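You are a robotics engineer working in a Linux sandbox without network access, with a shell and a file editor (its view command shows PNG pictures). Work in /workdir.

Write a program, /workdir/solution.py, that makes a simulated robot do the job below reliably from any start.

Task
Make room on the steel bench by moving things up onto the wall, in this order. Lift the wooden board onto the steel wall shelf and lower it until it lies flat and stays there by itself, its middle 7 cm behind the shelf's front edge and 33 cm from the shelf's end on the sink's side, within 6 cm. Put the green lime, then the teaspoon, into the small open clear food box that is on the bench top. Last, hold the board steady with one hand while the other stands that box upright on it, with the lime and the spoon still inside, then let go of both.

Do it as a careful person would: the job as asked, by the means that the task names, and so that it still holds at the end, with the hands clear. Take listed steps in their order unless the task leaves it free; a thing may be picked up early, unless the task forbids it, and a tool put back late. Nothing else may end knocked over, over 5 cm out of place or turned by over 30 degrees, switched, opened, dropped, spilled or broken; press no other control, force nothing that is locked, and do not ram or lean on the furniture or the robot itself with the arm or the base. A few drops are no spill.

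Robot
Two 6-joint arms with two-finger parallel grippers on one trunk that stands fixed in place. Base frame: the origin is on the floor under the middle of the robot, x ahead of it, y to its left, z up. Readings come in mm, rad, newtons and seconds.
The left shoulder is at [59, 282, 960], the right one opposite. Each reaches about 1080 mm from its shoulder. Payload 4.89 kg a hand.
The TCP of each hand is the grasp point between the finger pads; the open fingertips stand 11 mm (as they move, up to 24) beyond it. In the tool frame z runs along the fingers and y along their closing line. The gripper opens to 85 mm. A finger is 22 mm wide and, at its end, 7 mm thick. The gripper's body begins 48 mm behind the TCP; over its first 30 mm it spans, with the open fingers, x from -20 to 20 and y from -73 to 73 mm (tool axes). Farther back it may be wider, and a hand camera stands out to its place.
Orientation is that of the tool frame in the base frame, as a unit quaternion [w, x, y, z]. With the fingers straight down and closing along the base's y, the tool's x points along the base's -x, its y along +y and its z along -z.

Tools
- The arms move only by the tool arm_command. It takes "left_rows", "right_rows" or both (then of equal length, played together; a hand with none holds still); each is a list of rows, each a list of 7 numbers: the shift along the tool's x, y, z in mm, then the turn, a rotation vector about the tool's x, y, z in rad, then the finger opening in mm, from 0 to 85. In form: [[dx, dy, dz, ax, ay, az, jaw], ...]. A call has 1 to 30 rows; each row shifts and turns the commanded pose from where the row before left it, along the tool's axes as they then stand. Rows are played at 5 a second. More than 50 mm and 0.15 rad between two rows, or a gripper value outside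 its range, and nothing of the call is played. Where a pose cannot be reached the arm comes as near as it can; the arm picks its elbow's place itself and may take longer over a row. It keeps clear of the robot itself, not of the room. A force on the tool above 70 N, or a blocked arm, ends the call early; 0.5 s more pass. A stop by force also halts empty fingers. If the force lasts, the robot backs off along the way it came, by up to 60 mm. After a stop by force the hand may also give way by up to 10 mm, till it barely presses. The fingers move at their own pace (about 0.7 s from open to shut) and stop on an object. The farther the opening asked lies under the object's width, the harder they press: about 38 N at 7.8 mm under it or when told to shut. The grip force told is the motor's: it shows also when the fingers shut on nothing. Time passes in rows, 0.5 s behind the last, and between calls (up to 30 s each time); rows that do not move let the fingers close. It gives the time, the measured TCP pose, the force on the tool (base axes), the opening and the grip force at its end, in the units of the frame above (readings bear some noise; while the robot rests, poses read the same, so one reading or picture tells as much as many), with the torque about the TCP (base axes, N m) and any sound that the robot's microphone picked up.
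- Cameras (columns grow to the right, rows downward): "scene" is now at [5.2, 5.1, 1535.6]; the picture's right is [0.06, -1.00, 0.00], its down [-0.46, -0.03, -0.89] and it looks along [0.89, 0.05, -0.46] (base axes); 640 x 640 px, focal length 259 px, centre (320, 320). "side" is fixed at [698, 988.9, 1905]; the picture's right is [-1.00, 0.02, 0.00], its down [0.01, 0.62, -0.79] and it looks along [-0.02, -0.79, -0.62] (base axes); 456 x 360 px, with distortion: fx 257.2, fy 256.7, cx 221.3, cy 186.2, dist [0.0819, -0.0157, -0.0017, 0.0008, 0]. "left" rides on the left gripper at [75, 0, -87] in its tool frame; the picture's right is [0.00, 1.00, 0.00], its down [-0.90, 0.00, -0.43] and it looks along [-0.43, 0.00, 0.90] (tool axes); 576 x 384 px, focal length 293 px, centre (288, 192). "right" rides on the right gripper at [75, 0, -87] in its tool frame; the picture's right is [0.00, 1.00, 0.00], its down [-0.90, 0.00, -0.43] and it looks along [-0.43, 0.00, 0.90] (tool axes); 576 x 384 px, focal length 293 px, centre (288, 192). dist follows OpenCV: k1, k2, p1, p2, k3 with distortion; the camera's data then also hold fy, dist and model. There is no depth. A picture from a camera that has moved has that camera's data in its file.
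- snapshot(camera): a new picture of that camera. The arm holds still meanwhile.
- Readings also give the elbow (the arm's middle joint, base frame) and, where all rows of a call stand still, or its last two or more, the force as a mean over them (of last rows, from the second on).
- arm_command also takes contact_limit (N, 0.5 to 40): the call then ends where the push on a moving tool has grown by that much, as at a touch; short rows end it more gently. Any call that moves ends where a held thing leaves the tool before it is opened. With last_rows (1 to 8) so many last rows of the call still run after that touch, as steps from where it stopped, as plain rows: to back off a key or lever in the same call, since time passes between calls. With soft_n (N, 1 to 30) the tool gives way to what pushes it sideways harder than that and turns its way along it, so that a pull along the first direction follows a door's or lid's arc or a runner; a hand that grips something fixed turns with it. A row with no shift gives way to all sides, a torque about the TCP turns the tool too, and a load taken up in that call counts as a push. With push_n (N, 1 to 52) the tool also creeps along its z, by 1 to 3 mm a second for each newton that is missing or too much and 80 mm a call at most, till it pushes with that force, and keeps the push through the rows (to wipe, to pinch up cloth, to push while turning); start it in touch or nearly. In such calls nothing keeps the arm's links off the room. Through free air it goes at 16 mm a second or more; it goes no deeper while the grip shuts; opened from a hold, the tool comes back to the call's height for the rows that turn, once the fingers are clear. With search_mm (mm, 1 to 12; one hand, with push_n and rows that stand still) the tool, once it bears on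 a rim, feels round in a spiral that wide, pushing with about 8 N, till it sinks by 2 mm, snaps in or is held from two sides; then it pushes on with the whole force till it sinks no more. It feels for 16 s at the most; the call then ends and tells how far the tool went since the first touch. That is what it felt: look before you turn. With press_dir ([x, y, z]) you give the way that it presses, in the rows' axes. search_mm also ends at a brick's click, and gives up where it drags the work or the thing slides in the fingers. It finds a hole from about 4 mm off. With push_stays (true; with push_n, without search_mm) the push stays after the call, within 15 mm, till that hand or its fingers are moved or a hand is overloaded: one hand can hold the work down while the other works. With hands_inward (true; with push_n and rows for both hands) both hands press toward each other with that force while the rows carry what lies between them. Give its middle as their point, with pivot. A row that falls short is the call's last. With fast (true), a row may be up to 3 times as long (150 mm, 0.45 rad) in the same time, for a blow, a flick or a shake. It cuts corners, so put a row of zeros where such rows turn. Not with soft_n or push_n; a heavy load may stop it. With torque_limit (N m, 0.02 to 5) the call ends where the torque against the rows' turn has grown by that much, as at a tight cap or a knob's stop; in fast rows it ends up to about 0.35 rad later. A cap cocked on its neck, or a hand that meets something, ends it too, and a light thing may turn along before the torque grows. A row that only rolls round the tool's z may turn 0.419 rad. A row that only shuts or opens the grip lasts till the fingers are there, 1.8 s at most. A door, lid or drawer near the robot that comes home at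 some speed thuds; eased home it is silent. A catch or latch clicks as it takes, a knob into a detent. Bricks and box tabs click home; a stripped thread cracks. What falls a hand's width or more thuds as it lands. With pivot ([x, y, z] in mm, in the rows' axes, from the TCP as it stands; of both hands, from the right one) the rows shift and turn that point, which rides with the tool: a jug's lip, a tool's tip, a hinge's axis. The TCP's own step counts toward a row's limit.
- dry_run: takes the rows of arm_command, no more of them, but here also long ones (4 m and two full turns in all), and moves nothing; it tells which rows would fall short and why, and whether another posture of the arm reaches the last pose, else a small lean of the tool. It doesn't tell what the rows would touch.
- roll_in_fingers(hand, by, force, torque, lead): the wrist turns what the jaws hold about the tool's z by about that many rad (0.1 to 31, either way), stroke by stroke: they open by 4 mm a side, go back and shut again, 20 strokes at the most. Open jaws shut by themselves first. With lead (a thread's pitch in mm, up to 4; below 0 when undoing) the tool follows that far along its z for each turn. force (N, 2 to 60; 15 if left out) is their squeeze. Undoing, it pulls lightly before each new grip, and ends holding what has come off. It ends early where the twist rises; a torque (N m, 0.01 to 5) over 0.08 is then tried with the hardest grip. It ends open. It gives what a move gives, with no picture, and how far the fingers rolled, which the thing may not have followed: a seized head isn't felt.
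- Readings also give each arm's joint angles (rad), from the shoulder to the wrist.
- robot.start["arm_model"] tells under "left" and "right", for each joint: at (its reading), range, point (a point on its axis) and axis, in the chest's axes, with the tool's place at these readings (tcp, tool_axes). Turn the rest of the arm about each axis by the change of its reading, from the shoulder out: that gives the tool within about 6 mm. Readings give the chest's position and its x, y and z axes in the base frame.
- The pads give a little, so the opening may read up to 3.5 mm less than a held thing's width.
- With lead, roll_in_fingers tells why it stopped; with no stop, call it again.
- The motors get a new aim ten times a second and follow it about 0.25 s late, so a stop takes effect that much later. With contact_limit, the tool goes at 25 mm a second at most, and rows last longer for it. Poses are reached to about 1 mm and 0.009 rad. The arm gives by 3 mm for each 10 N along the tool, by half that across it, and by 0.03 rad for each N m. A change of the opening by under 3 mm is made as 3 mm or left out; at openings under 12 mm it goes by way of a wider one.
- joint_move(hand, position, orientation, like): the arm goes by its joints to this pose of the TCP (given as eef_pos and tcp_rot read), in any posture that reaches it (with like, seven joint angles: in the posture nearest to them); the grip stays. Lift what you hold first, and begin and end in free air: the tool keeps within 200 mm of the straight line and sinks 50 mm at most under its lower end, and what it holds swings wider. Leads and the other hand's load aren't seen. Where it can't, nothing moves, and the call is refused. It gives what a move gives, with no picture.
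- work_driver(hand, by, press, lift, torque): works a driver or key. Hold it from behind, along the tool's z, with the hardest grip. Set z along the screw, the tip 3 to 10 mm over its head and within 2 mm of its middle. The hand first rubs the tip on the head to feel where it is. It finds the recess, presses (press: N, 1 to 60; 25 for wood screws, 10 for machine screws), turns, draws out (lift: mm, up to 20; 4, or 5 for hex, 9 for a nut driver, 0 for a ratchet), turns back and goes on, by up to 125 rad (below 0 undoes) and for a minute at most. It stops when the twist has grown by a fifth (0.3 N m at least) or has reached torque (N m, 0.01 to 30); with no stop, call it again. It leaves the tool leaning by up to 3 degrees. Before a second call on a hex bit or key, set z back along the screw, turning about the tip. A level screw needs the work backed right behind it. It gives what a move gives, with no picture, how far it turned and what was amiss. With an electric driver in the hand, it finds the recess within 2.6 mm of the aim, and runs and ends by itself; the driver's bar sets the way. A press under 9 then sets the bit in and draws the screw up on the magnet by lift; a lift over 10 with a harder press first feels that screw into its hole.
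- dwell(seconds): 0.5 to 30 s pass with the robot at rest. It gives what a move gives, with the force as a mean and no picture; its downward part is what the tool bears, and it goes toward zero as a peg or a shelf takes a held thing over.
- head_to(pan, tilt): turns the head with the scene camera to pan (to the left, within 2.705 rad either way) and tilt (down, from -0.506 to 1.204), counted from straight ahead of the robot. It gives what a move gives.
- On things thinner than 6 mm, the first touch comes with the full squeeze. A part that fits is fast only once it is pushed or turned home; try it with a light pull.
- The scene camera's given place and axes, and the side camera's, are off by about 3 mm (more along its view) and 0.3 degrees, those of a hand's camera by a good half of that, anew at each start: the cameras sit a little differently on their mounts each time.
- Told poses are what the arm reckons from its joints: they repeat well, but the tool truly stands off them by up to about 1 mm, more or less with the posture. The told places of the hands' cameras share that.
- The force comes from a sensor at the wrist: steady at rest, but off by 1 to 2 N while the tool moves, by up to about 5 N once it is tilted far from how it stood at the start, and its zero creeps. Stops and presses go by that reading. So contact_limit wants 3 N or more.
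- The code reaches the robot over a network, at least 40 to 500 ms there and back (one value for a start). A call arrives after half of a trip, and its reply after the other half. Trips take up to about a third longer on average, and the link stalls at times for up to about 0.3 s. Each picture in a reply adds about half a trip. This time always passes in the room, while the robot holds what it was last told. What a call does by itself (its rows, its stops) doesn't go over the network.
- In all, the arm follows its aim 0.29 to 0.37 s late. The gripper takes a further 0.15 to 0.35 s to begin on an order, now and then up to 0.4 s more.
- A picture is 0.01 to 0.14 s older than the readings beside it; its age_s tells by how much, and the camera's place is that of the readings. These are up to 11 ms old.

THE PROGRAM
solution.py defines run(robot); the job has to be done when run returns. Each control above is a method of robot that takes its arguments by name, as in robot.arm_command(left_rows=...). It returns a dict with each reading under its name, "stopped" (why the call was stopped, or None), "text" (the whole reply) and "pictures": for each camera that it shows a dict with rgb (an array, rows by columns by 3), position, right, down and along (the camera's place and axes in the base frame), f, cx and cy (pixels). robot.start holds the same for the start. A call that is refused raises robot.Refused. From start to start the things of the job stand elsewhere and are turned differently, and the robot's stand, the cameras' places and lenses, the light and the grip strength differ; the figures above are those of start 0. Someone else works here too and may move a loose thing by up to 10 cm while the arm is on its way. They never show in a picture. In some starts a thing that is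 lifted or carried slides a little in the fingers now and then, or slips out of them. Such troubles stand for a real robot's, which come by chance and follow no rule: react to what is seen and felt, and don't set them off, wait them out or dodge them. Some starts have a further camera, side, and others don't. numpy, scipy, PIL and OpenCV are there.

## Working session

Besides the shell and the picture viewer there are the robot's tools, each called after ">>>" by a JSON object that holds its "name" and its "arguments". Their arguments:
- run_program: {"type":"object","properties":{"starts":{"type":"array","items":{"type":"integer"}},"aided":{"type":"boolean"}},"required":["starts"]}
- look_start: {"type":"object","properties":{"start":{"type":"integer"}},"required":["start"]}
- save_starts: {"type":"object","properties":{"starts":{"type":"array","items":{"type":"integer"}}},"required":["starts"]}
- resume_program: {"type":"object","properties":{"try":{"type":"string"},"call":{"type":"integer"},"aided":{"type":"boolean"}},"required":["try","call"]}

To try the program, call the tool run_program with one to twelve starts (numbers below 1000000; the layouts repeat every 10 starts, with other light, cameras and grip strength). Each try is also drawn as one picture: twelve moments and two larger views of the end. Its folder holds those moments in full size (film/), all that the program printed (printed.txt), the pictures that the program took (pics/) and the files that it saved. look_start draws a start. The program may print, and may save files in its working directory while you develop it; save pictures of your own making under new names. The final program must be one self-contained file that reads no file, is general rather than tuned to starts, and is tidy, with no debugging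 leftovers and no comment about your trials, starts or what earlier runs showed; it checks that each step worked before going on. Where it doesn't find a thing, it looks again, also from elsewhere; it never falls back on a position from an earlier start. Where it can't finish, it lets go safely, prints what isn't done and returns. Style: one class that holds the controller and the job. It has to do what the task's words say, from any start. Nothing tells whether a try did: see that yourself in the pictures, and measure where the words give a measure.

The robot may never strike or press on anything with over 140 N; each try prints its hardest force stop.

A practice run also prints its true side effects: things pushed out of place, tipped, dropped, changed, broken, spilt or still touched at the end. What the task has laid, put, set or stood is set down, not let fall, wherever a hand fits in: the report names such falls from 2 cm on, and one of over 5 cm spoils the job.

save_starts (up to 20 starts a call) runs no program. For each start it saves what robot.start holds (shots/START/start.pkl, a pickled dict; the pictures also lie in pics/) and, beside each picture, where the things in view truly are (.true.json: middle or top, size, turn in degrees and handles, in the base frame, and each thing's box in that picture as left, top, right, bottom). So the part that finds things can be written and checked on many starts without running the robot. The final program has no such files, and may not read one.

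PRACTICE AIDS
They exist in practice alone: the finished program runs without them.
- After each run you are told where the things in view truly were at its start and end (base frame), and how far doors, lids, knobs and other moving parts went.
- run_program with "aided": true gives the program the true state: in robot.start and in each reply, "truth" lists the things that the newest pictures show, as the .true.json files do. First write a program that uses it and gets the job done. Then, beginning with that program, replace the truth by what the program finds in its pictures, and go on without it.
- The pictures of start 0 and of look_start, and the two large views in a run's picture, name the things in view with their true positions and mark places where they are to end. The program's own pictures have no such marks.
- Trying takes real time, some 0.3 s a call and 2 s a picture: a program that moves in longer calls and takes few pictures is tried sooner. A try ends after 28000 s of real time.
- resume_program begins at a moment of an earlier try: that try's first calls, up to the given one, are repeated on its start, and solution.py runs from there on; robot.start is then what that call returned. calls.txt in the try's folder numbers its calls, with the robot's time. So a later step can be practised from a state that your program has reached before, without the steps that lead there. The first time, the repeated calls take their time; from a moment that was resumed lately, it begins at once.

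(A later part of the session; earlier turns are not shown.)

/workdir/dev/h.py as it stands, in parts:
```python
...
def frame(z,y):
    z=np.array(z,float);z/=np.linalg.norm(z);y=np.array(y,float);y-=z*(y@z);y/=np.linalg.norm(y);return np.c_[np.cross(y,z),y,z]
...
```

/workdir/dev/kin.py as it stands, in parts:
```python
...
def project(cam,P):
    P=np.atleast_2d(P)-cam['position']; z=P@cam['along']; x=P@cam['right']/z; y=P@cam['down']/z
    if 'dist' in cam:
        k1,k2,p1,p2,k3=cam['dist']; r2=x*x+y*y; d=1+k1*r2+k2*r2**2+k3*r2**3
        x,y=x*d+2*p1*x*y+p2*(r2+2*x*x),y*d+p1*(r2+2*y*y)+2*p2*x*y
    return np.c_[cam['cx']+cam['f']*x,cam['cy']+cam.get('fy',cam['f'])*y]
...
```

View /workdir/dev/m0.png

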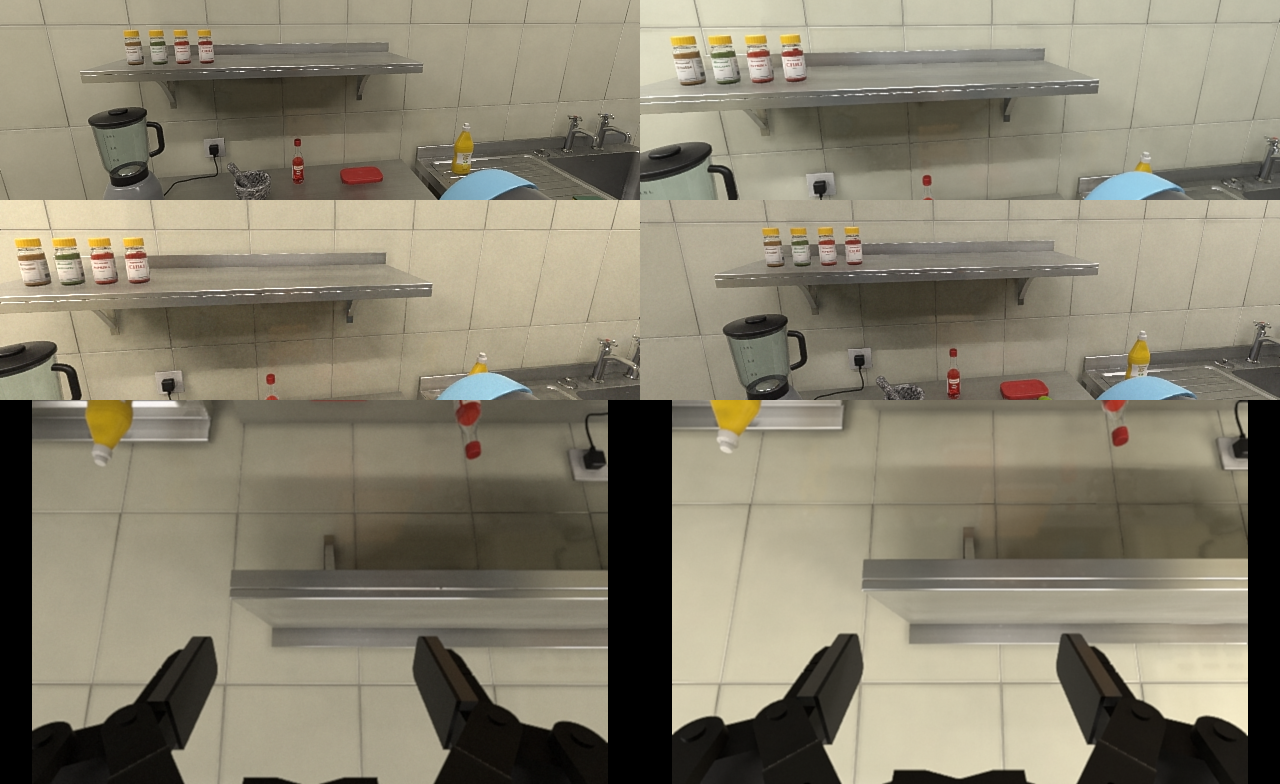

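```bash
mkdir -p /workdir/src; cd /workdir; cat > src/a_geometry.py <<'EOF'
"""Shelve the board, put the lime and the teaspoon into the food box, stand the box on the board.

Lengths are in mm and angles in rad. A pose is a 4 x 4 matrix in the base frame, and most
helpers take stacks of them. A ball is (x, y, z, radius).
"""
import itertools

import cv2
import numpy as np
from scipy import ndimage, optimize
from scipy.sparse.csgraph import dijkstra
from scipy.spatial import cKDTree, distance
from scipy.spatial.transform import Rotation

HANDS = ("left", "right")
OTHER = {"left": "right", "right": "left"}
SIDE = {"left": 1, "right": -1}

# Sizes of the things of the job and of the furniture. Their places are found in the pictures.
BOARD = np.array([360.0, 250.0, 22.0])
BOX = np.array([162.0, 90.0, 61.0])
BOX_CORNER, BOX_FLANGE, BOX_TAPER = 20.0, 5.0, 7.0
LIME = np.array([59.0, 48.0, 46.0])
SPOON = np.array([140.0, 29.0, 14.0])
BENCH = np.array([600.0, 1200.0])
SHELF = np.array([300.0, 1000.0])
SHELF_LIP, SHELF_BACK = 30.0, 40.0
GOAL = np.array([70.0, 330.0])  # the board's middle, from the shelf's front edge and sink end

OPEN = 85.0
FAR, NEAR = 15.0, 1.0  # room to keep on a way through the air, and while taking or leaving a thing


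# ---------------------------------------------------------------- poses

def turn(axis, angle):
    """Turn about the x (0), y (1) or z (2) axis."""
    angle = np.asarray(angle, float)
    pose = np.tile(np.eye(4), angle.shape + (1, 1))
    i, j = (axis + 1) % 3, (axis + 2) % 3
    pose[..., i, i] = pose[..., j, j] = np.cos(angle)
    pose[..., j, i] = np.sin(angle)
    pose[..., i, j] = -np.sin(angle)
    return pose


def shift(x=0.0, y=0.0, z=0.0):
    offset = np.stack(np.broadcast_arrays(x, y, z), -1)
    pose = np.tile(np.eye(4), offset.shape[:-1] + (1, 1))
    pose[..., :3, 3] = offset
    return pose


def posed(state):
    """The pose for (x, y, z, yaw) or (x, y, z, yaw, rise of its x axis)."""
    x, y, z, yaw, *rise = np.moveaxis(np.asarray(state, float), -1, 0)
    pose = shift(x, y, z) @ turn(2, yaw)
    return pose @ turn(1, -rise[0]) if rise else pose


def state_of(pose):
    """The inverse of posed."""
    return np.array([*pose[:3, 3], np.arctan2(pose[1, 0], pose[0, 0]), np.arcsin(pose[2, 0])])


def carried(pose, points):
    """Points or balls (M x 3 or 4) of a pose's own frame, in the base frame."""
    points = np.asarray(points, float)
    place = points[..., :3] @ np.swapaxes(pose[..., :3, :3], -1, -2) + pose[..., None, :3, 3]
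    rest = np.broadcast_to(points[..., 3:], place.shape[:-1] + (points.shape[-1] - 3,))
    return np.concatenate([place, rest], -1)


def between(a, b, part):
    """Poses on the straight way from a to b."""
    part = np.asarray(part, float).reshape(-1, 1)
    twist = Rotation.from_matrix(a[:3, :3].T @ b[:3, :3]).as_rotvec()
    poses = shift(*(a[:3, 3] + part * (b[:3, 3] - a[:3, 3])).T)
    poses[:, :3, :3] = a[:3, :3] @ Rotation.from_rotvec(part * twist).as_matrix()
    return poses


def apart(a, b):
    """The distance and the angle between poses."""
    cosine = ((a[..., :3, :3] * b[..., :3, :3]).sum((-1, -2)) - 1) / 2
    return np.linalg.norm(a[..., :3, 3] - b[..., :3, 3], axis=-1), np.arccos(np.clip(cosine, -1, 1))


def wrapped(angle, period=2 * np.pi):
    return (angle + period / 2) % period - period / 2


def choices(*values):
    """All combinations of the values, as one array for each."""
    return np.array(list(itertools.product(*values)), float).T


inv = np.linalg.inv
DOWN = turn(1, np.pi)  # fingers down and closing along y, the camera toward -x
LEVEL = turn(1, np.pi / 2) @ turn(2, np.pi / 2)  # fingers along x and closing along z, the camera toward y


# ---------------------------------------------------------------- the robot's shape

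MIRROR = np.diag([1.0, -1.0, 1.0, 1.0])  # the left arm is the right one's mirror image
ARM_BASE = np.array([60.0, -420.0, 960.0])
UPPER_ARM, FOREARM, ARM_OFFSET, WRIST, TOOL = 425.0, 392.0, 134.0, 100.0, 242.0
JOINT_LOW = np.array([-2.8, -1.5, 0.25, -1.05, -2.9, -2.98])
JOINT_HIGH = np.array([2.8, 1.85, 2.78, 4.68, 2.9, 2.98])
LINK_BALLS = (
    [(0, 0, 10, 62), (0, 0, -70, 66), (0, 0, -125, 72)],
    [(0, 138, 0, 62), (0, 138, 85, 48), (0, 138, 170, 48), (0, 138, 255, 48), (0, 138, 340, 48), (0, 138, 425, 62)],
    [(0, 35, 0, 62), (0, 7, 70, 46), (0, 7, 140, 42), (0, 7, 210, 42), (0, 7, 275, 42), (0, 7, 335, 42),
     (0, -8, 392, 46), (0, 55, 392, 42)],
    [(-12, 0, 0, 46), (45, 0, 0, 42)],
    [(0, 0, 12, 46), (0, 0, -45, 42)],
)
HAND_BALLS = [(0, 0, -150, 41), (0, 0, -108, 41), (80, 0, -99, 28), (52, 0, -118, 20)]
TRUNK, FORE, HEEL, HAND, FINGERS = slice(0, 9), slice(9, 15), slice(15, 21), slice(21, 25), slice(25, None)
BODY = [((-125, -555, 0), (180, 555, 800)), ((-105, -32, 0), (-35, 32, 1500)), ((-150, -115, 1470), (25, 115, 1640))]


def reach_of_tips(jaw):
    """How far the fingertips stand beyond the TCP at this opening."""
    return np.sqrt(57.5 ** 2 - (jaw / 2 - 5.7) ** 2) - 33.0


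def finger_balls(jaw):
    half, tip = jaw / 2, reach_of_tips(jaw)
    profile = [(7, half + 4, tip - 4, 4), (7, half + 4, tip - 16, 4), (7, half + 5, tip - 28, 5),
               (6, half + 11, tip - 39, 8), (6, half + 23, tip - 50, 8), (9, half / 2 + 12, tip / 2 - 62, 11),
               (0, half / 2 + 42, tip / 2 - 64, 13), (0, 54, -77, 17)]
    return [(sx * x, sy * y, z, r) for x, y, z, r in profile for sy in (-1, 1) for sx in ((-1, 1) if x else (1,))]


def link_poses(joints):
    """The poses of the right arm's links; the last is the tool's."""
    q = np.moveaxis(np.asarray(joints, float), -1, 0)
    steps = (shift(*ARM_BASE) @ turn(2, q[0]), turn(1, q[1]), shift(z=UPPER_ARM) @ turn(1, q[2]),
             shift(y=ARM_OFFSET, z=FOREARM) @ turn(1, -q[3]), shift(WRIST) @ turn(0, np.pi / 2 - q[4]),
             turn(2, -q[5]) @ shift(z=-TOOL) @ DOWN)
    return list(itertools.accumulate(steps, np.matmul))


def tool_pose(hand, joints):
    pose = link_poses(joints)[-1]
    return MIRROR @ pose @ MIRROR if hand == "left" else pose


def arm_balls(hand, joints, jaw):
    shapes = (*LINK_BALLS, HAND_BALLS + finger_balls(jaw))
    balls = np.concatenate([carried(pose, shape) for pose, shape in zip(link_poses(joints), shapes)], -2)
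    return balls @ MIRROR if hand == "left" else balls


def joints_for(hand, pose, flipped=False):
    """The joint angles for a tool pose, with the wrist as at the start or flipped; NaN out of reach."""
    pose = MIRROR @ pose @ MIRROR if hand == "left" else pose
    x, y, z = np.moveaxis(pose[..., :3, 3] - TOOL * pose[..., :3, 2] - ARM_BASE, -1, 0)
    sign = -1 if flipped else 1
    with np.errstate(invalid="ignore"):
        ahead = np.sqrt(x * x + y * y - ARM_OFFSET ** 2)
        pan = np.arctan2(y, x) - np.arctan2(ARM_OFFSET, ahead)
        local = turn(2, -pan) @ pose @ DOWN
        pitch = np.arctan2(sign * local[..., 0, 2], sign * local[..., 2, 2])
        bend = sign * np.arccos(np.clip(local[..., 1, 2], -1, 1) * -1)
        roll = -np.arctan2(sign * local[..., 1, 0], sign * local[..., 1, 1])
        x, z = ahead - WRIST * np.cos(pitch), z + WRIST * np.sin(pitch)
        elbow = np.arccos((x * x + z * z - UPPER_ARM ** 2 - FOREARM ** 2) / (2 * UPPER_ARM * FOREARM))
    lift = np.arctan2(x, z) - np.arctan2(FOREARM * np.sin(elbow), UPPER_ARM + FOREARM * np.cos(elbow))
    return np.stack([pan, lift, elbow, wrapped(lift + elbow - pitch - 1.8) + 1.8, sign * np.pi - bend, roll], -1)


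def usable(joints):
    """Whether joint angles are in range and keep the wrist off the first joint's axis."""
    _, lift, elbow, tip, _, _ = np.moveaxis(joints, -1, 0)
    ahead = UPPER_ARM * np.sin(lift) + FOREARM * np.sin(lift + elbow) + WRIST * np.cos(lift + elbow - tip)
    return ((joints >= JOINT_LOW) & (joints <= JOINT_HIGH)).all(-1) & (ahead > 110)


# ---------------------------------------------------------------- distances and ways

def ball_gap(a, b):
    """The least distance between two sets of balls."""
    p, q = a[..., :3], b[..., :3]
    square = (p * p).sum(-1)[..., :, None] + (q * q).sum(-1)[..., None, :] - 2 * p @ np.swapaxes(q, -1, -2)
    return (np.sqrt(np.maximum(square, 0)) - a[..., :, None, 3] - b[..., None, :, 3]).min((-1, -2))


def block_distance(points, low, high):
    """The signed distance of points from an upright block."""
    out = np.maximum(np.subtract(low, points), np.subtract(points, high))
    return np.linalg.norm(np.maximum(out, 0), axis=-1) + np.minimum(out.max(-1), 0)


def outside_rim(points):
    """How far points of the box's frame lie outside its rim's outline, seen from above."""
    half = BOX[:2] / 2 - BOX_CORNER
    return block_distance(points[..., :2], -half, half) - BOX_CORNER


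def box_distance(points):
    """The distance of points of the box's frame from its wall and the flange on top."""
    out, below = outside_rim(points), BOX[2] - points[..., 2]
    wall = np.hypot(out + BOX_FLANGE + BOX_TAPER * np.clip(below / BOX[2], 0, 1), np.minimum(below, 0))
    return np.minimum(wall, np.hypot(np.maximum(np.abs(out + BOX_FLANGE / 2) - BOX_FLANGE / 2, 0), below))


def thing_balls(name):
    """Balls that stand for a thing, in its frame. That lies under its middle, with x along it."""
    if name == "board":
        x, y = choices(np.linspace(-1, 1, 15) * (BOARD[0] / 2 - 10), np.linspace(-1, 1, 5) * (BOARD[1] / 2 - 10))
        return np.c_[x, y, np.full((len(x), 2), BOARD[2] / 2)]
    if name == "box":
        x, y, z = choices(np.linspace(-1, 1, 5) * (BOX[0] / 2 - 15), (-30, 0, 30), (16, BOX[2] - 13))
        return np.c_[x, y, z, np.full(len(x), 16)]
    if name == "lime":
        return np.array([(x, 0, LIME[2] / 2, LIME[2] / 2) for x in (-6, 6)])
    return np.array([(x, 0, 5, 4) for x in np.linspace(-66, 66, 12)] + [(48, y, 6, 5) for y in (-9, 9)])


def find_way(start, goal, room_at, scale, low, high, tries=250):
    """A short chain of states from start to goal that keeps room all along, or None.

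    room_at gives the room at each of a row of states; scale turns a state's numbers into mm.
    Near an end that is itself tight the way may be as tight as that end.
    """
    ends = np.array([start, goal], float)
    at_ends = room_at(ends)
    if not np.isfinite(at_ends).all():
        return None

    def roomy(states):
        away = distance.cdist(states * scale, ends * scale)
        return room_at(states) >= np.minimum((at_ends - 2 + 0.08 * away).min(1), FAR)

    def free(a, b):
        return roomy(np.linspace(a, b, int(np.linalg.norm((b - a) * scale) / 18) + 3)).all()

    if free(*ends):
        return ends
    random = np.random.default_rng(0)
    along = np.clip(random.uniform(-0.3, 1.3, (900, 1)), 0, 1)
    spread = random.uniform(15, 190, (900, 1)) * random.normal(size=(900, len(start))) / scale
    samples = np.clip(ends[0] + along * (ends[1] - ends[0]) + spread, low, high)
    nodes = np.vstack([ends, samples[roomy(samples)][:260]])
    cost, checked = distance.cdist(nodes * scale, nodes * scale) ** 1.1 + 60, set()
    for _ in range(tries):
        before = dijkstra(cost, indices=1, return_predecessors=True)[1]
        chain = [0]
        while chain[-1] > 1 or len(chain) == 1:
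            chain.append(before[chain[-1]])
        if chain[-1] != 1:
            return None
        for a, b in zip(chain, chain[1:]):
            if (a, b) not in checked and not free(nodes[a], nodes[b]):
                cost[a, b] = cost[b, a] = 0
                break
            checked.add((a, b))
        else:
            return nodes[chain]
    return None
EOF
cat > dev/t1.py <<'EOF'
import sys; sys.path.insert(0,'dev'); import kin, pickle
exec(open('src/a_geometry.py').read())
rng=np.random.default_rng(1)
for h in HANDS:
    Q=rng.uniform(JOINT_LOW,JOINT_HIGH,(2000,6)); Q=Q[usable(Q)]
    T=tool_pose(h,Q)
    print(np.abs(T[0][:3,3]-kin.fk(h,Q[0])[0]).max(), np.abs(T[0][:3,:3]-kin.fk(h,Q[0])[1]).max(), max(np.abs(joints_for(h,T[m],f)-Q[m]).max() for f,m in((False,Q[:,4]>0),(True,Q[:,4]<0))))
print(LEVEL.round(2))
from PIL import Image
o=[]
for s,c,crop in((12,'side',(0,360,0,300)),(2,'scene',(60,360,0,300)),(19,'side',(0,300,0,250)),(2,'left',(0,384,128,448))):
    d=pickle.load(open(f'shots/{s}/start.pkl','rb')); cam=d['pictures'][c]
    k=600/(crop[1]-crop[0]); im=cv2.resize(cam['rgb'][crop[0]:crop[1],crop[2]:crop[3]],None,fx=k,fy=k,interpolation=cv2.INTER_CUBIC)
    im=(255*(im/255.)**0.6).astype(np.uint8)
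    for h in HANDS:
        B=arm_balls(h,np.delete(d[h+'_joint angles'],2),85)
        for b in B:
            z=(b[:3]-cam['position'])@cam['along']
            if z<30: continue
            u,v=kin.project(cam,b[:3])[0]; cv2.circle(im,(int((u-crop[2])*k),int((v-crop[0])*k)),int(b[3]*cam['f']/z*k),(255,0,0),1)
    o.append(im[:600,:500] if im.shape[1]>=500 else np.pad(im,((0,0),(0,500-im.shape[1]),(0,0))))
Image.fromarray(np.hstack(o[:3])).save('dev/m0.png')
EOF
python3 dev/t1.py
```

```text
0.0 1.1102230246251565e-16 6.283185307179587
0.0 1.1102230246251565e-16 6.283185307179587
[[ 0. -0.  1.  0.]
 [ 1.  0.  0.  0.]
 [-0.  1.  0.  0.]
 [ 0.  0.  0.  1.]]
```

View /workdir/dev/m0.png

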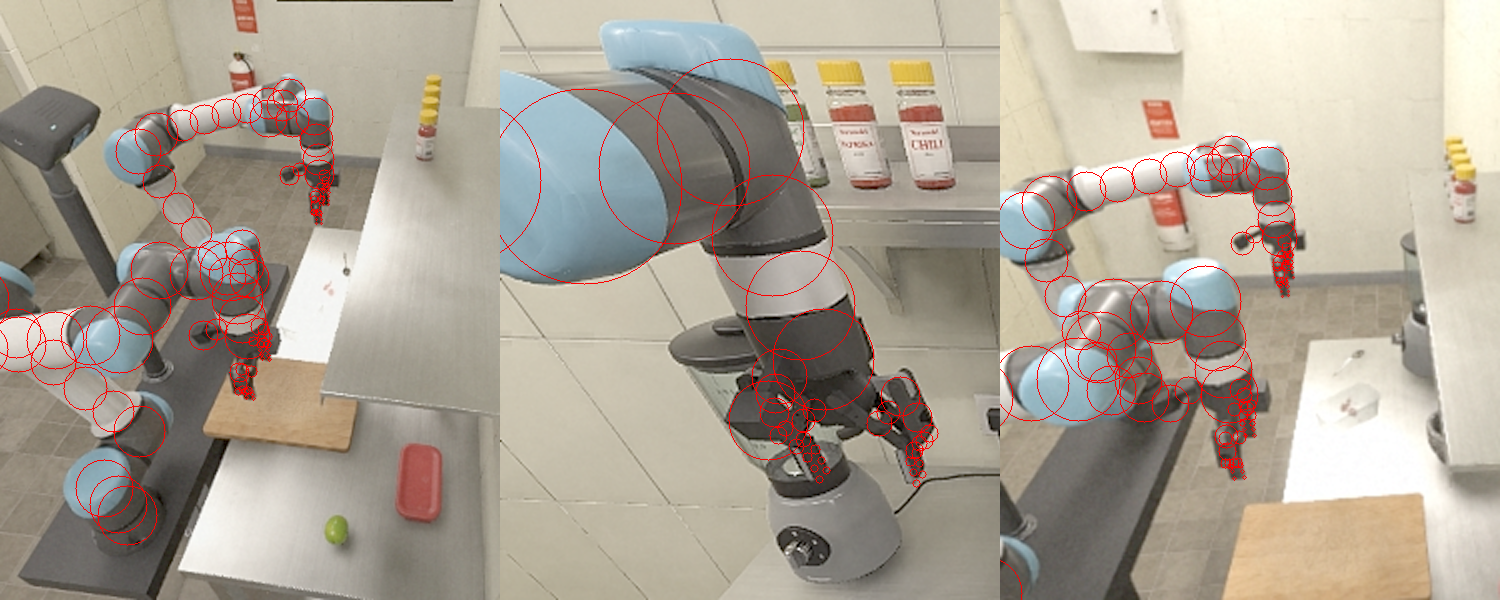

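```bash
cd /workdir; ls; ls src dev runs; cat src/a_geometry.py
```

```text
dev
pics
runs
shots
solution.py
src
start0
dev:
__pycache__
h.py
kin.py
m0.png
m1.png
t1.py

runs:
002_start0
003_start10
003_start19
003_start20
003_start29
003_start30
003_start9
004_start20
005_start20
006_start100
006_start101
006_start102
006_start103
006_start104
006_start105
006_start106
006_start107
006_start108
006_start109
007_start101
007_start103

src:
a_geometry.py
"""Shelve the board, put the lime and the teaspoon into the food box, stand the box on the board.

Lengths are in mm and angles in rad. A pose is a 4 x 4 matrix in the base frame, and most
helpers take stacks of them. A ball is (x, y, z, radius).
"""
import itertools

import cv2
import numpy as np
from scipy import ndimage, optimize
from scipy.sparse.csgraph import dijkstra
from scipy.spatial import cKDTree, distance
from scipy.spatial.transform import Rotation

HANDS = ("left", "right")
OTHER = {"left": "right", "right": "left"}
SIDE = {"left": 1, "right": -1}

# Sizes of the things of the job and of the furniture. Their places are found in the pictures.
BOARD = np.array([360.0, 250.0, 22.0])
BOX = np.array([162.0, 90.0, 61.0])
BOX_CORNER, BOX_FLANGE, BOX_TAPER = 20.0, 5.0, 7.0
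LIME = np.array([59.0, 48.0, 46.0])
SPOON = np.array([140.0, 29.0, 14.0])
BENCH = np.array([600.0, 1200.0])
SHELF = np.array([300.0, 1000.0])
SHELF_LIP, SHELF_BACK = 30.0, 40.0
GOAL = np.array([70.0, 330.0])  # the board's middle, from the shelf's front edge and sink end

OPEN = 85.0
FAR, NEAR = 15.0, 1.0  # room to keep on a way through the air, and while taking or leaving a thing


# ---------------------------------------------------------------- poses

def turn(axis, angle):
    """Turn about the x (0), y (1) or z (2) axis."""
    angle = np.asarray(angle, float)
    pose = np.tile(np.eye(4), angle.shape + (1, 1))
    i, j = (axis + 1) % 3, (axis + 2) % 3
    pose[..., i, i] = pose[..., j, j] = np.cos(angle)
    pose[..., j, i] = np.sin(angle)
    pose[..., i, j] = -np.sin(angle)
    return pose


def shift(x=0.0, y=0.0, z=0.0):
    offset = np.stack(np.broadcast_arrays(x, y, z), -1)
    pose = np.tile(np.eye(4), offset.shape[:-1] + (1, 1))
    pose[..., :3, 3] = offset
    return pose


def posed(state):
    """The pose for (x, y, z, yaw) or (x, y, z, yaw, rise of its x axis)."""
    x, y, z, yaw, *rise = np.moveaxis(np.asarray(state, float), -1, 0)
    pose = shift(x, y, z) @ turn(2, yaw)
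    return pose @ turn(1, -rise[0]) if rise else pose


def state_of(pose):
    """The inverse of posed."""
    return np.array([*pose[:3, 3], np.arctan2(pose[1, 0], pose[0, 0]), np.arcsin(pose[2, 0])])


def carried(pose, points):
    """Points or balls (M x 3 or 4) of a pose's own frame, in the base frame."""
    points = np.asarray(points, float)
    place = points[..., :3] @ np.swapaxes(pose[..., :3, :3], -1, -2) + pose[..., None, :3, 3]
    rest = np.broadcast_to(points[..., 3:], place.shape[:-1] + (points.shape[-1] - 3,))
    return np.concatenate([place, rest], -1)


def between(a, b, part):
    """Poses on the straight way from a to b."""
    part = np.asarray(part, float).reshape(-1, 1)
    twist = Rotation.from_matrix(a[:3, :3].T @ b[:3, :3]).as_rotvec()
    poses = shift(*(a[:3, 3] + part * (b[:3, 3] - a[:3, 3])).T)
    poses[:, :3, :3] = a[:3, :3] @ Rotation.from_rotvec(part * twist).as_matrix()
    return poses


def apart(a, b):
    """The distance and the angle between poses."""
    cosine = ((a[..., :3, :3] * b[..., :3, :3]).sum((-1, -2)) - 1) / 2
    return np.linalg.norm(a[..., :3, 3] - b[..., :3, 3], axis=-1), np.arccos(np.clip(cosine, -1, 1))


def wrapped(angle, period=2 * np.pi):
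    return (angle + period / 2) % period - period / 2


def choices(*values):
    """All combinations of the values, as one array for each."""
    return np.array(list(itertools.product(*values)), float).T


inv = np.linalg.inv
DOWN = turn(1, np.pi)  # fingers down and closing along y, the camera toward -x
LEVEL = turn(1, np.pi / 2) @ turn(2, np.pi / 2)  # fingers along x and closing along z, the camera toward y


# ---------------------------------------------------------------- the robot's shape

MIRROR = np.diag([1.0, -1.0, 1.0, 1.0])  # the left arm is the right one's mirror image
ARM_BASE = np.array([60.0, -420.0, 960.0])
UPPER_ARM, FOREARM, ARM_OFFSET, WRIST, TOOL = 425.0, 392.0, 134.0, 100.0, 242.0
JOINT_LOW = np.array([-2.8, -1.5, 0.25, -1.05, -2.9, -2.98])
JOINT_HIGH = np.array([2.8, 1.85, 2.78, 4.68, 2.9, 2.98])
LINK_BALLS = (
    [(0, 0, 10, 62), (0, 0, -70, 66), (0, 0, -125, 72)],
    [(0, 138, 0, 62), (0, 138, 85, 48), (0, 138, 170, 48), (0, 138, 255, 48), (0, 138, 340, 48), (0, 138, 425, 62)],
    [(0, 35, 0, 62), (0, 7, 70, 46), (0, 7, 140, 42), (0, 7, 210, 42), (0, 7, 275, 42), (0, 7, 335, 42),
     (0, -8, 392, 46), (0, 55, 392, 42)],
    [(-12, 0, 0, 46), (45, 0, 0, 42)],
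    [(0, 0, 12, 46), (0, 0, -45, 42)],
)
HAND_BALLS = [(0, 0, -150, 41), (0, 0, -108, 41), (80, 0, -99, 28), (52, 0, -118, 20)]
TRUNK, FORE, HEEL, HAND, FINGERS = slice(0, 9), slice(9, 15), slice(15, 21), slice(21, 25), slice(25, None)
BODY = [((-125, -555, 0), (180, 555, 800)), ((-105, -32, 0), (-35, 32, 1500)), ((-150, -115, 1470), (25, 115, 1640))]


def reach_of_tips(jaw):
    """How far the fingertips stand beyond the TCP at this opening."""
    return np.sqrt(57.5 ** 2 - (jaw / 2 - 5.7) ** 2) - 33.0


def finger_balls(jaw):
    half, tip = jaw / 2, reach_of_tips(jaw)
    profile = [(7, half + 4, tip - 4, 4), (7, half + 4, tip - 16, 4), (7, half + 5, tip - 28, 5),
               (6, half + 11, tip - 39, 8), (6, half + 23, tip - 50, 8), (9, half / 2 + 12, tip / 2 - 62, 11),
               (0, half / 2 + 42, tip / 2 - 64, 13), (0, 54, -77, 17)]
    return [(sx * x, sy * y, z, r) for x, y, z, r in profile for sy in (-1, 1) for sx in ((-1, 1) if x else (1,))]


def link_poses(joints):
    """The poses of the right arm's links; the last is the tool's."""
    q = np.moveaxis(np.asarray(joints, float), -1, 0)
    steps = (shift(*ARM_BASE) @ turn(2, q[0]), turn(1, q[1]), shift(z=UPPER_ARM) @ turn(1, q[2]),
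             shift(y=ARM_OFFSET, z=FOREARM) @ turn(1, -q[3]), shift(WRIST) @ turn(0, np.pi / 2 - q[4]),
             turn(2, -q[5]) @ shift(z=-TOOL) @ DOWN)
    return list(itertools.accumulate(steps, np.matmul))


def tool_pose(hand, joints):
    pose = link_poses(joints)[-1]
    return MIRROR @ pose @ MIRROR if hand == "left" else pose


def arm_balls(hand, joints, jaw):
    shapes = (*LINK_BALLS, HAND_BALLS + finger_balls(jaw))
    balls = np.concatenate([carried(pose, shape) for pose, shape in zip(link_poses(joints), shapes)], -2)
    return balls @ MIRROR if hand == "left" else balls


def joints_for(hand, pose, flipped=False):
    """The joint angles for a tool pose, with the wrist as at the start or flipped; NaN out of reach."""
    pose = MIRROR @ pose @ MIRROR if hand == "left" else pose
    x, y, z = np.moveaxis(pose[..., :3, 3] - TOOL * pose[..., :3, 2] - ARM_BASE, -1, 0)
    sign = -1 if flipped else 1
    with np.errstate(invalid="ignore"):
        ahead = np.sqrt(x * x + y * y - ARM_OFFSET ** 2)
        pan = np.arctan2(y, x) - np.arctan2(ARM_OFFSET, ahead)
        local = turn(2, -pan) @ pose @ DOWN
        pitch = np.arctan2(sign * local[..., 0, 2], sign * local[..., 2, 2])
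        bend = sign * np.arccos(np.clip(local[..., 1, 2], -1, 1) * -1)
        roll = -np.arctan2(sign * local[..., 1, 0], sign * local[..., 1, 1])
        x, z = ahead - WRIST * np.cos(pitch), z + WRIST * np.sin(pitch)
        elbow = np.arccos((x * x + z * z - UPPER_ARM ** 2 - FOREARM ** 2) / (2 * UPPER_ARM * FOREARM))
    lift = np.arctan2(x, z) - np.arctan2(FOREARM * np.sin(elbow), UPPER_ARM + FOREARM * np.cos(elbow))
    return np.stack([pan, lift, elbow, wrapped(lift + elbow - pitch - 1.8) + 1.8, sign * np.pi - bend, roll], -1)


def usable(joints):
    """Whether joint angles are in range and keep the wrist off the first joint's axis."""
    _, lift, elbow, tip, _, _ = np.moveaxis(joints, -1, 0)
    ahead = UPPER_ARM * np.sin(lift) + FOREARM * np.sin(lift + elbow) + WRIST * np.cos(lift + elbow - tip)
    return ((joints >= JOINT_LOW) & (joints <= JOINT_HIGH)).all(-1) & (ahead > 110)


# ---------------------------------------------------------------- distances and ways

def ball_gap(a, b):
    """The least distance between two sets of balls."""
    p, q = a[..., :3], b[..., :3]
    square = (p * p).sum(-1)[..., :, None] + (q * q).sum(-1)[..., None, :] - 2 * p @ np.swapaxes(q, -1, -2)
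    return (np.sqrt(np.maximum(square, 0)) - a[..., :, None, 3] - b[..., None, :, 3]).min((-1, -2))


def block_distance(points, low, high):
    """The signed distance of points from an upright block."""
    out = np.maximum(np.subtract(low, points), np.subtract(points, high))
    return np.linalg.norm(np.maximum(out, 0), axis=-1) + np.minimum(out.max(-1), 0)


def outside_rim(points):
    """How far points of the box's frame lie outside its rim's outline, seen from above."""
    half = BOX[:2] / 2 - BOX_CORNER
    return block_distance(points[..., :2], -half, half) - BOX_CORNER


def box_distance(points):
    """The distance of points of the box's frame from its wall and the flange on top."""
    out, below = outside_rim(points), BOX[2] - points[..., 2]
    wall = np.hypot(out + BOX_FLANGE + BOX_TAPER * np.clip(below / BOX[2], 0, 1), np.minimum(below, 0))
    return np.minimum(wall, np.hypot(np.maximum(np.abs(out + BOX_FLANGE / 2) - BOX_FLANGE / 2, 0), below))


def thing_balls(name):
    """Balls that stand for a thing, in its frame. That lies under its middle, with x along it."""
    if name == "board":
        x, y = choices(np.linspace(-1, 1, 15) * (BOARD[0] / 2 - 10), np.linspace(-1, 1, 5) * (BOARD[1] / 2 - 10))
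        return np.c_[x, y, np.full((len(x), 2), BOARD[2] / 2)]
    if name == "box":
        x, y, z = choices(np.linspace(-1, 1, 5) * (BOX[0] / 2 - 15), (-30, 0, 30), (16, BOX[2] - 13))
        return np.c_[x, y, z, np.full(len(x), 16)]
    if name == "lime":
        return np.array([(x, 0, LIME[2] / 2, LIME[2] / 2) for x in (-6, 6)])
    return np.array([(x, 0, 5, 4) for x in np.linspace(-66, 66, 12)] + [(48, y, 6, 5) for y in (-9, 9)])


def find_way(start, goal, room_at, scale, low, high, tries=250):
    """A short chain of states from start to goal that keeps room all along, or None.

    room_at gives the room at each of a row of states; scale turns a state's numbers into mm.
    Near an end that is itself tight the way may be as tight as that end.
    """
    ends = np.array([start, goal], float)
    at_ends = room_at(ends)
    if not np.isfinite(at_ends).all():
        return None

    def roomy(states):
        away = distance.cdist(states * scale, ends * scale)
        return room_at(states) >= np.minimum((at_ends - 2 + 0.08 * away).min(1), FAR)

    def free(a, b):
        return roomy(np.linspace(a, b, int(np.linalg.norm((b - a) * scale) / 18) + 3)).all()

    if free(*ends):
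        return ends
    random = np.random.default_rng(0)
    along = np.clip(random.uniform(-0.3, 1.3, (900, 1)), 0, 1)
    spread = random.uniform(15, 190, (900, 1)) * random.normal(size=(900, len(start))) / scale
    samples = np.clip(ends[0] + along * (ends[1] - ends[0]) + spread, low, high)
    nodes = np.vstack([ends, samples[roomy(samples)][:260]])
    cost, checked = distance.cdist(nodes * scale, nodes * scale) ** 1.1 + 60, set()
    for _ in range(tries):
        before = dijkstra(cost, indices=1, return_predecessors=True)[1]
        chain = [0]
        while chain[-1] > 1 or len(chain) == 1:
            chain.append(before[chain[-1]])
        if chain[-1] != 1:
            return None
        for a, b in zip(chain, chain[1:]):
            if (a, b) not in checked and not free(nodes[a], nodes[b]):
                cost[a, b] = cost[b, a] = 0
                break
            checked.add((a, b))
        else:
            return nodes[chain]
    return None
```

```bash
cd /workdir; cat dev/kin.py; cat dev/h.py; cat dev/t1.py; cat solution.py | head -80
```

```text
import numpy as np
from scipy.spatial.transform import Rotation as Rot
def rx(a): c,s=np.cos(a),np.sin(a); return np.array([[1,0,0],[0,c,-s],[0,s,c]])
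def ry(a): c,s=np.cos(a),np.sin(a); return np.array([[c,0,s],[0,1,0],[-s,0,c]])
def rz(a): c,s=np.cos(a),np.sin(a); return np.array([[c,-s,0],[s,c,0],[0,0,1]])
R0=np.diag([-1.,1,-1]); BASE=np.array([60.,-420,960]); M=np.diag([1.,-1,1])
LO=np.array([-2.967,-1.658,0.035,-1.152,-2.967,-3.054]); HI=np.array([2.967,1.955,2.862,4.765,2.967,3.054])
def fk(hand,q):
    A=rz(q[0]); ph=q[1]+q[2]-q[3]
    e=np.array([425*np.sin(q[1]),0,425*np.cos(q[1])]); w=e+np.array([392*np.sin(q[1]+q[2]),0,392*np.cos(q[1]+q[2])])
    B=A@ry(ph); R=B@rx(np.pi/2-q[4])@rz(-q[5])@R0
    W=BASE+A@(w+[0,134,0])+100*B[:,0]
    p=W+242*R[:,2]
    return (M@p,M@R@M) if hand=='left' else (p,R)
def ik(hand,p,R,flip):
    if hand=='left': p,R=M@p,M@R@M
    W=p-242*R[:,2]-BASE; r=np.hypot(W[0],W[1])
    if r<136: return None
    q1=np.arctan2(W[1],W[0])-np.arcsin(134/r)
    E=rz(-q1)@R@R0
    s=-1 if flip else 1
    ca=s*np.hypot(E[0,2],E[2,2]); a=np.arctan2(-E[1,2],ca)
    ph=np.arctan2(s*E[0,2],s*E[2,2]); q6=-np.arctan2(s*E[1,0],s*E[1,1])
    q5=(np.pi/2-a+np.pi)%(2*np.pi)-np.pi
    w=rz(-q1)@W-100*np.array([np.cos(ph),0,-np.sin(ph)])
    c=(w[0]**2+w[2]**2-425**2-392**2)/(2*425*392)
    if abs(c)>1: return None
    q3=np.arccos(c); q2=np.arctan2(w[0],w[2])-np.arctan2(392*np.sin(q3),425+392*c)
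    q4=(q2+q3-ph-LO[3]+0.18)%(2*np.pi)+LO[3]-0.18
    return np.array([q1,q2,q3,q4,q5,q6])
def project(cam,P):
    P=np.atleast_2d(P)-cam['position']; z=P@cam['along']; x=P@cam['right']/z; y=P@cam['down']/z
    if 'dist' in cam:
        k1,k2,p1,p2,k3=cam['dist']; r2=x*x+y*y; d=1+k1*r2+k2*r2**2+k3*r2**3
        x,y=x*d+2*p1*x*y+p2*(r2+2*x*x),y*d+p1*(r2+2*y*y)+2*p2*x*y
    return np.c_[cam['cx']+cam['f']*x,cam['cy']+cam.get('fy',cam['f'])*y]
def ray(cam,u,v):
    import cv2
    if 'dist' in cam:
        K=np.array([[cam['f'],0,cam['cx']],[0,cam['fy'],cam['cy']],[0,0,1]])
        x,y=cv2.undistortPoints(np.array([[[u,v]]],float),K,np.array(cam['dist']))[0,0]
    else: x,y=(u-cam['cx'])/cam['f'],(v-cam['cy'])/cam['f']
    d=cam['along']+x*cam['right']+y*cam['down']; return d/np.linalg.norm(d)
def tri(obs):
    A=np.zeros((3,3));b=np.zeros(3)
    for cam,u,v in obs:
        d=ray(cam,u,v);P=np.eye(3)-np.outer(d,d);A+=P;b+=P@cam['position']
    return np.linalg.solve(A,b)
def onz(cam,u,v,z):
    d=ray(cam,u,v); return cam['position']+d*(z-cam['position'][2])/d[2]
import sys; sys.path.insert(0,'/workdir/dev')
from kin import *
def qR(q): return Rot.from_quat([q[1],q[2],q[3],q[0]]).as_matrix()
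def Rq(R): x,y,z,w=Rot.from_matrix(R).as_quat(); return [float(w),float(x),float(y),float(z)]
def frame(z,y):
    z=np.array(z,float);z/=np.linalg.norm(z);y=np.array(y,float);y-=z*(y@z);y/=np.linalg.norm(y);return np.c_[np.cross(y,z),y,z]
class H:
    def __init__(s,robot):
        s.r=robot; s.last=robot.start; s.cmd={h:s.meas(h) for h in('left','right')}; s.jaw={'left':85,'right':85}
    def meas(s,h): return np.array(s.last[h+'_eef_pos']),qR(s.last[h+'_tcp_rot'])
    def rep(s,h,tag):
        L=s.last;p,R=s.meas(h);pc,Rc=s.cmd[h]
        print(tag,'t',L['clock'],'stop',L['stopped'],'p',p,'dp',(p-pc).round(1),'dR',Rot.from_matrix(R@Rc.T).as_rotvec().round(3),'F',L[h+'_wrist_force'],'M',L[h+'_moment'],'w',L[h+'_gripper_width'],L[h+'_grasp_force'])
    def truth(s,n):
        for t in s.last.get('truth',[]):
            if t['name']==n: return t
    def rows(s,h,p,R,jaw,step,n=None):
        p0,R0_=s.cmd[h]; rv=Rot.from_matrix(R0_.T@R).as_rotvec()
        n=n or max(1,int(np.ceil(max(np.linalg.norm(p-p0)/step,np.linalg.norm(rv)/(step/350)))))
        out=[]
        for i in range(n):
            Ri=R0_@Rot.from_rotvec(rv*i/n).as_matrix()
            out.append([float(v) for v in (*(Ri.T@(p-p0)/n),*(rv/n),jaw)])
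        return out
    def go(s,h,p=None,R=None,jaw=None,step=40,hold=0,**kw):
        p=s.cmd[h][0] if p is None else np.array(p,float); R=s.cmd[h][1] if R is None else R
        if jaw is not None: s.jaw[h]=jaw
        rows=s.rows(h,p,R,s.jaw[h],step)+[[0,0,0,0,0,0,s.jaw[h]]]*hold
        for i in range(0,len(rows),30):
            s.last=s.r.arm_command(**{h+'_rows':rows[i:i+30]},**kw)
            if s.last['stopped']: break
        s.cmd[h]=s.meas(h) if s.last['stopped'] else (p,R)
    def jm(s,h,p,R,flip):
        q=ik(h,np.array(p,float),R,flip); print('like',q.round(2))
        s.last=s.r.joint_move(hand=h,position=[float(v) for v in p],orientation=Rq(R),like=[float(v) for v in np.insert(q,2,0)])
        s.cmd[h]=(np.array(p,float),R); print(s.last[h+'_joint angles'])
    def snap(s,c):
        s.last=s.r.snapshot(camera=c); return s.last['pictures'][c]
import builtins
_LOG=[]
def log(*a):
    _LOG.append(' '.join(str(x) for x in a)); open('log.txt','w').write('\n'.join(_LOG)+'\n')
print=log
def go2(s,T,jaw=None,step=30,hold=0,**kw):
    if jaw is not None:
        for h in T: s.jaw[h]=jaw
    n=max(len(s.rows(h,*T[h],s.jaw[h],step)) for h in T)
    rows={h+'_rows':s.rows(h,*T[h],s.jaw[h],step,n)+[[0,0,0,0,0,0,s.jaw[h]]]*hold for h in T}
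    s.last=s.r.arm_command(**rows,**kw)
    for h in T: s.cmd[h]=s.meas(h) if s.last['stopped'] else T[h]
import sys; sys.path.insert(0,'dev'); import kin, pickle
exec(open('src/a_geometry.py').read())
rng=np.random.default_rng(1)
for h in HANDS:
    Q=rng.uniform(JOINT_LOW,JOINT_HIGH,(2000,6)); Q=Q[usable(Q)]
    T=tool_pose(h,Q)
    print(np.abs(T[0][:3,3]-kin.fk(h,Q[0])[0]).max(), np.abs(T[0][:3,:3]-kin.fk(h,Q[0])[1]).max(), max(np.abs(joints_for(h,T[m],f)-Q[m]).max() for f,m in((False,Q[:,4]>0),(True,Q[:,4]<0))))
print(LEVEL.round(2))
from PIL import Image
o=[]
for s,c,crop in((12,'side',(0,360,0,300)),(2,'scene',(60,360,0,300)),(19,'side',(0,300,0,250)),(2,'left',(0,384,128,448))):
    d=pickle.load(open(f'shots/{s}/start.pkl','rb')); cam=d['pictures'][c]
    k=600/(crop[1]-crop[0]); im=cv2.resize(cam['rgb'][crop[0]:crop[1],crop[2]:crop[3]],None,fx=k,fy=k,interpolation=cv2.INTER_CUBIC)
    im=(255*(im/255.)**0.6).astype(np.uint8)
    for h in HANDS:
        B=arm_balls(h,np.delete(d[h+'_joint angles'],2),85)
        for b in B:
            z=(b[:3]-cam['position'])@cam['along']
            if z<30: continue
            u,v=kin.project(cam,b[:3])[0]; cv2.circle(im,(int((u-crop[2])*k),int((v-crop[0])*k)),int(b[3]*cam['f']/z*k),(255,0,0),1)
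    o.append(im[:600,:500] if im.shape[1]>=500 else np.pad(im,((0,0),(0,500-im.shape[1]),(0,0))))
Image.fromarray(np.hstack(o[:3])).save('dev/m0.png')
import sys; sys.path.insert(0,'/workdir/dev')
from h import *
def run(robot):
    g=H(robot)
    go2(g,{'left':(np.array([330,282,1230.]),R0),'right':(np.array([330,-282,1230.]),R0)})
    for i in range(3):
        go2(g,dict(g.cmd),jaw=0,hold=8); print('grip',g.last['left_grasp_force'],g.last['right_grasp_force'],g.last['left_gripper_width'])
    c=np.array([t for t in robot.start['truth'] if t['name']=='wooden board'][0]['centre'])
    h='right'; yaw=0.25
    d=np.array([np.cos(yaw),np.sin(yaw),0]); e=c+[-180,-10,0]; R=frame(d,[0,0,1])
    go2(g,dict(g.cmd),jaw=50,hold=3)
    g.go('left',[300,450,1230])
    g.jm(h,e-40*d+[0,0,200],R,True)
    g.go(h,e-40*d); g.rep(h,'pre'); g.go(h,e+36*d,step=15,hold=3); g.rep(h,'in')
    g.go(h,jaw=0,hold=5); g.rep(h,'shut')
    for dz in (15,22,30,40):
        g.go(h,e+36*d+[0,0,dz],step=4,hold=3); g.rep(h,'up')
    g.go(h,e+36*d,step=6,hold=3); g.go(h,jaw=50,hold=3); g.go(h,e-40*d)
```

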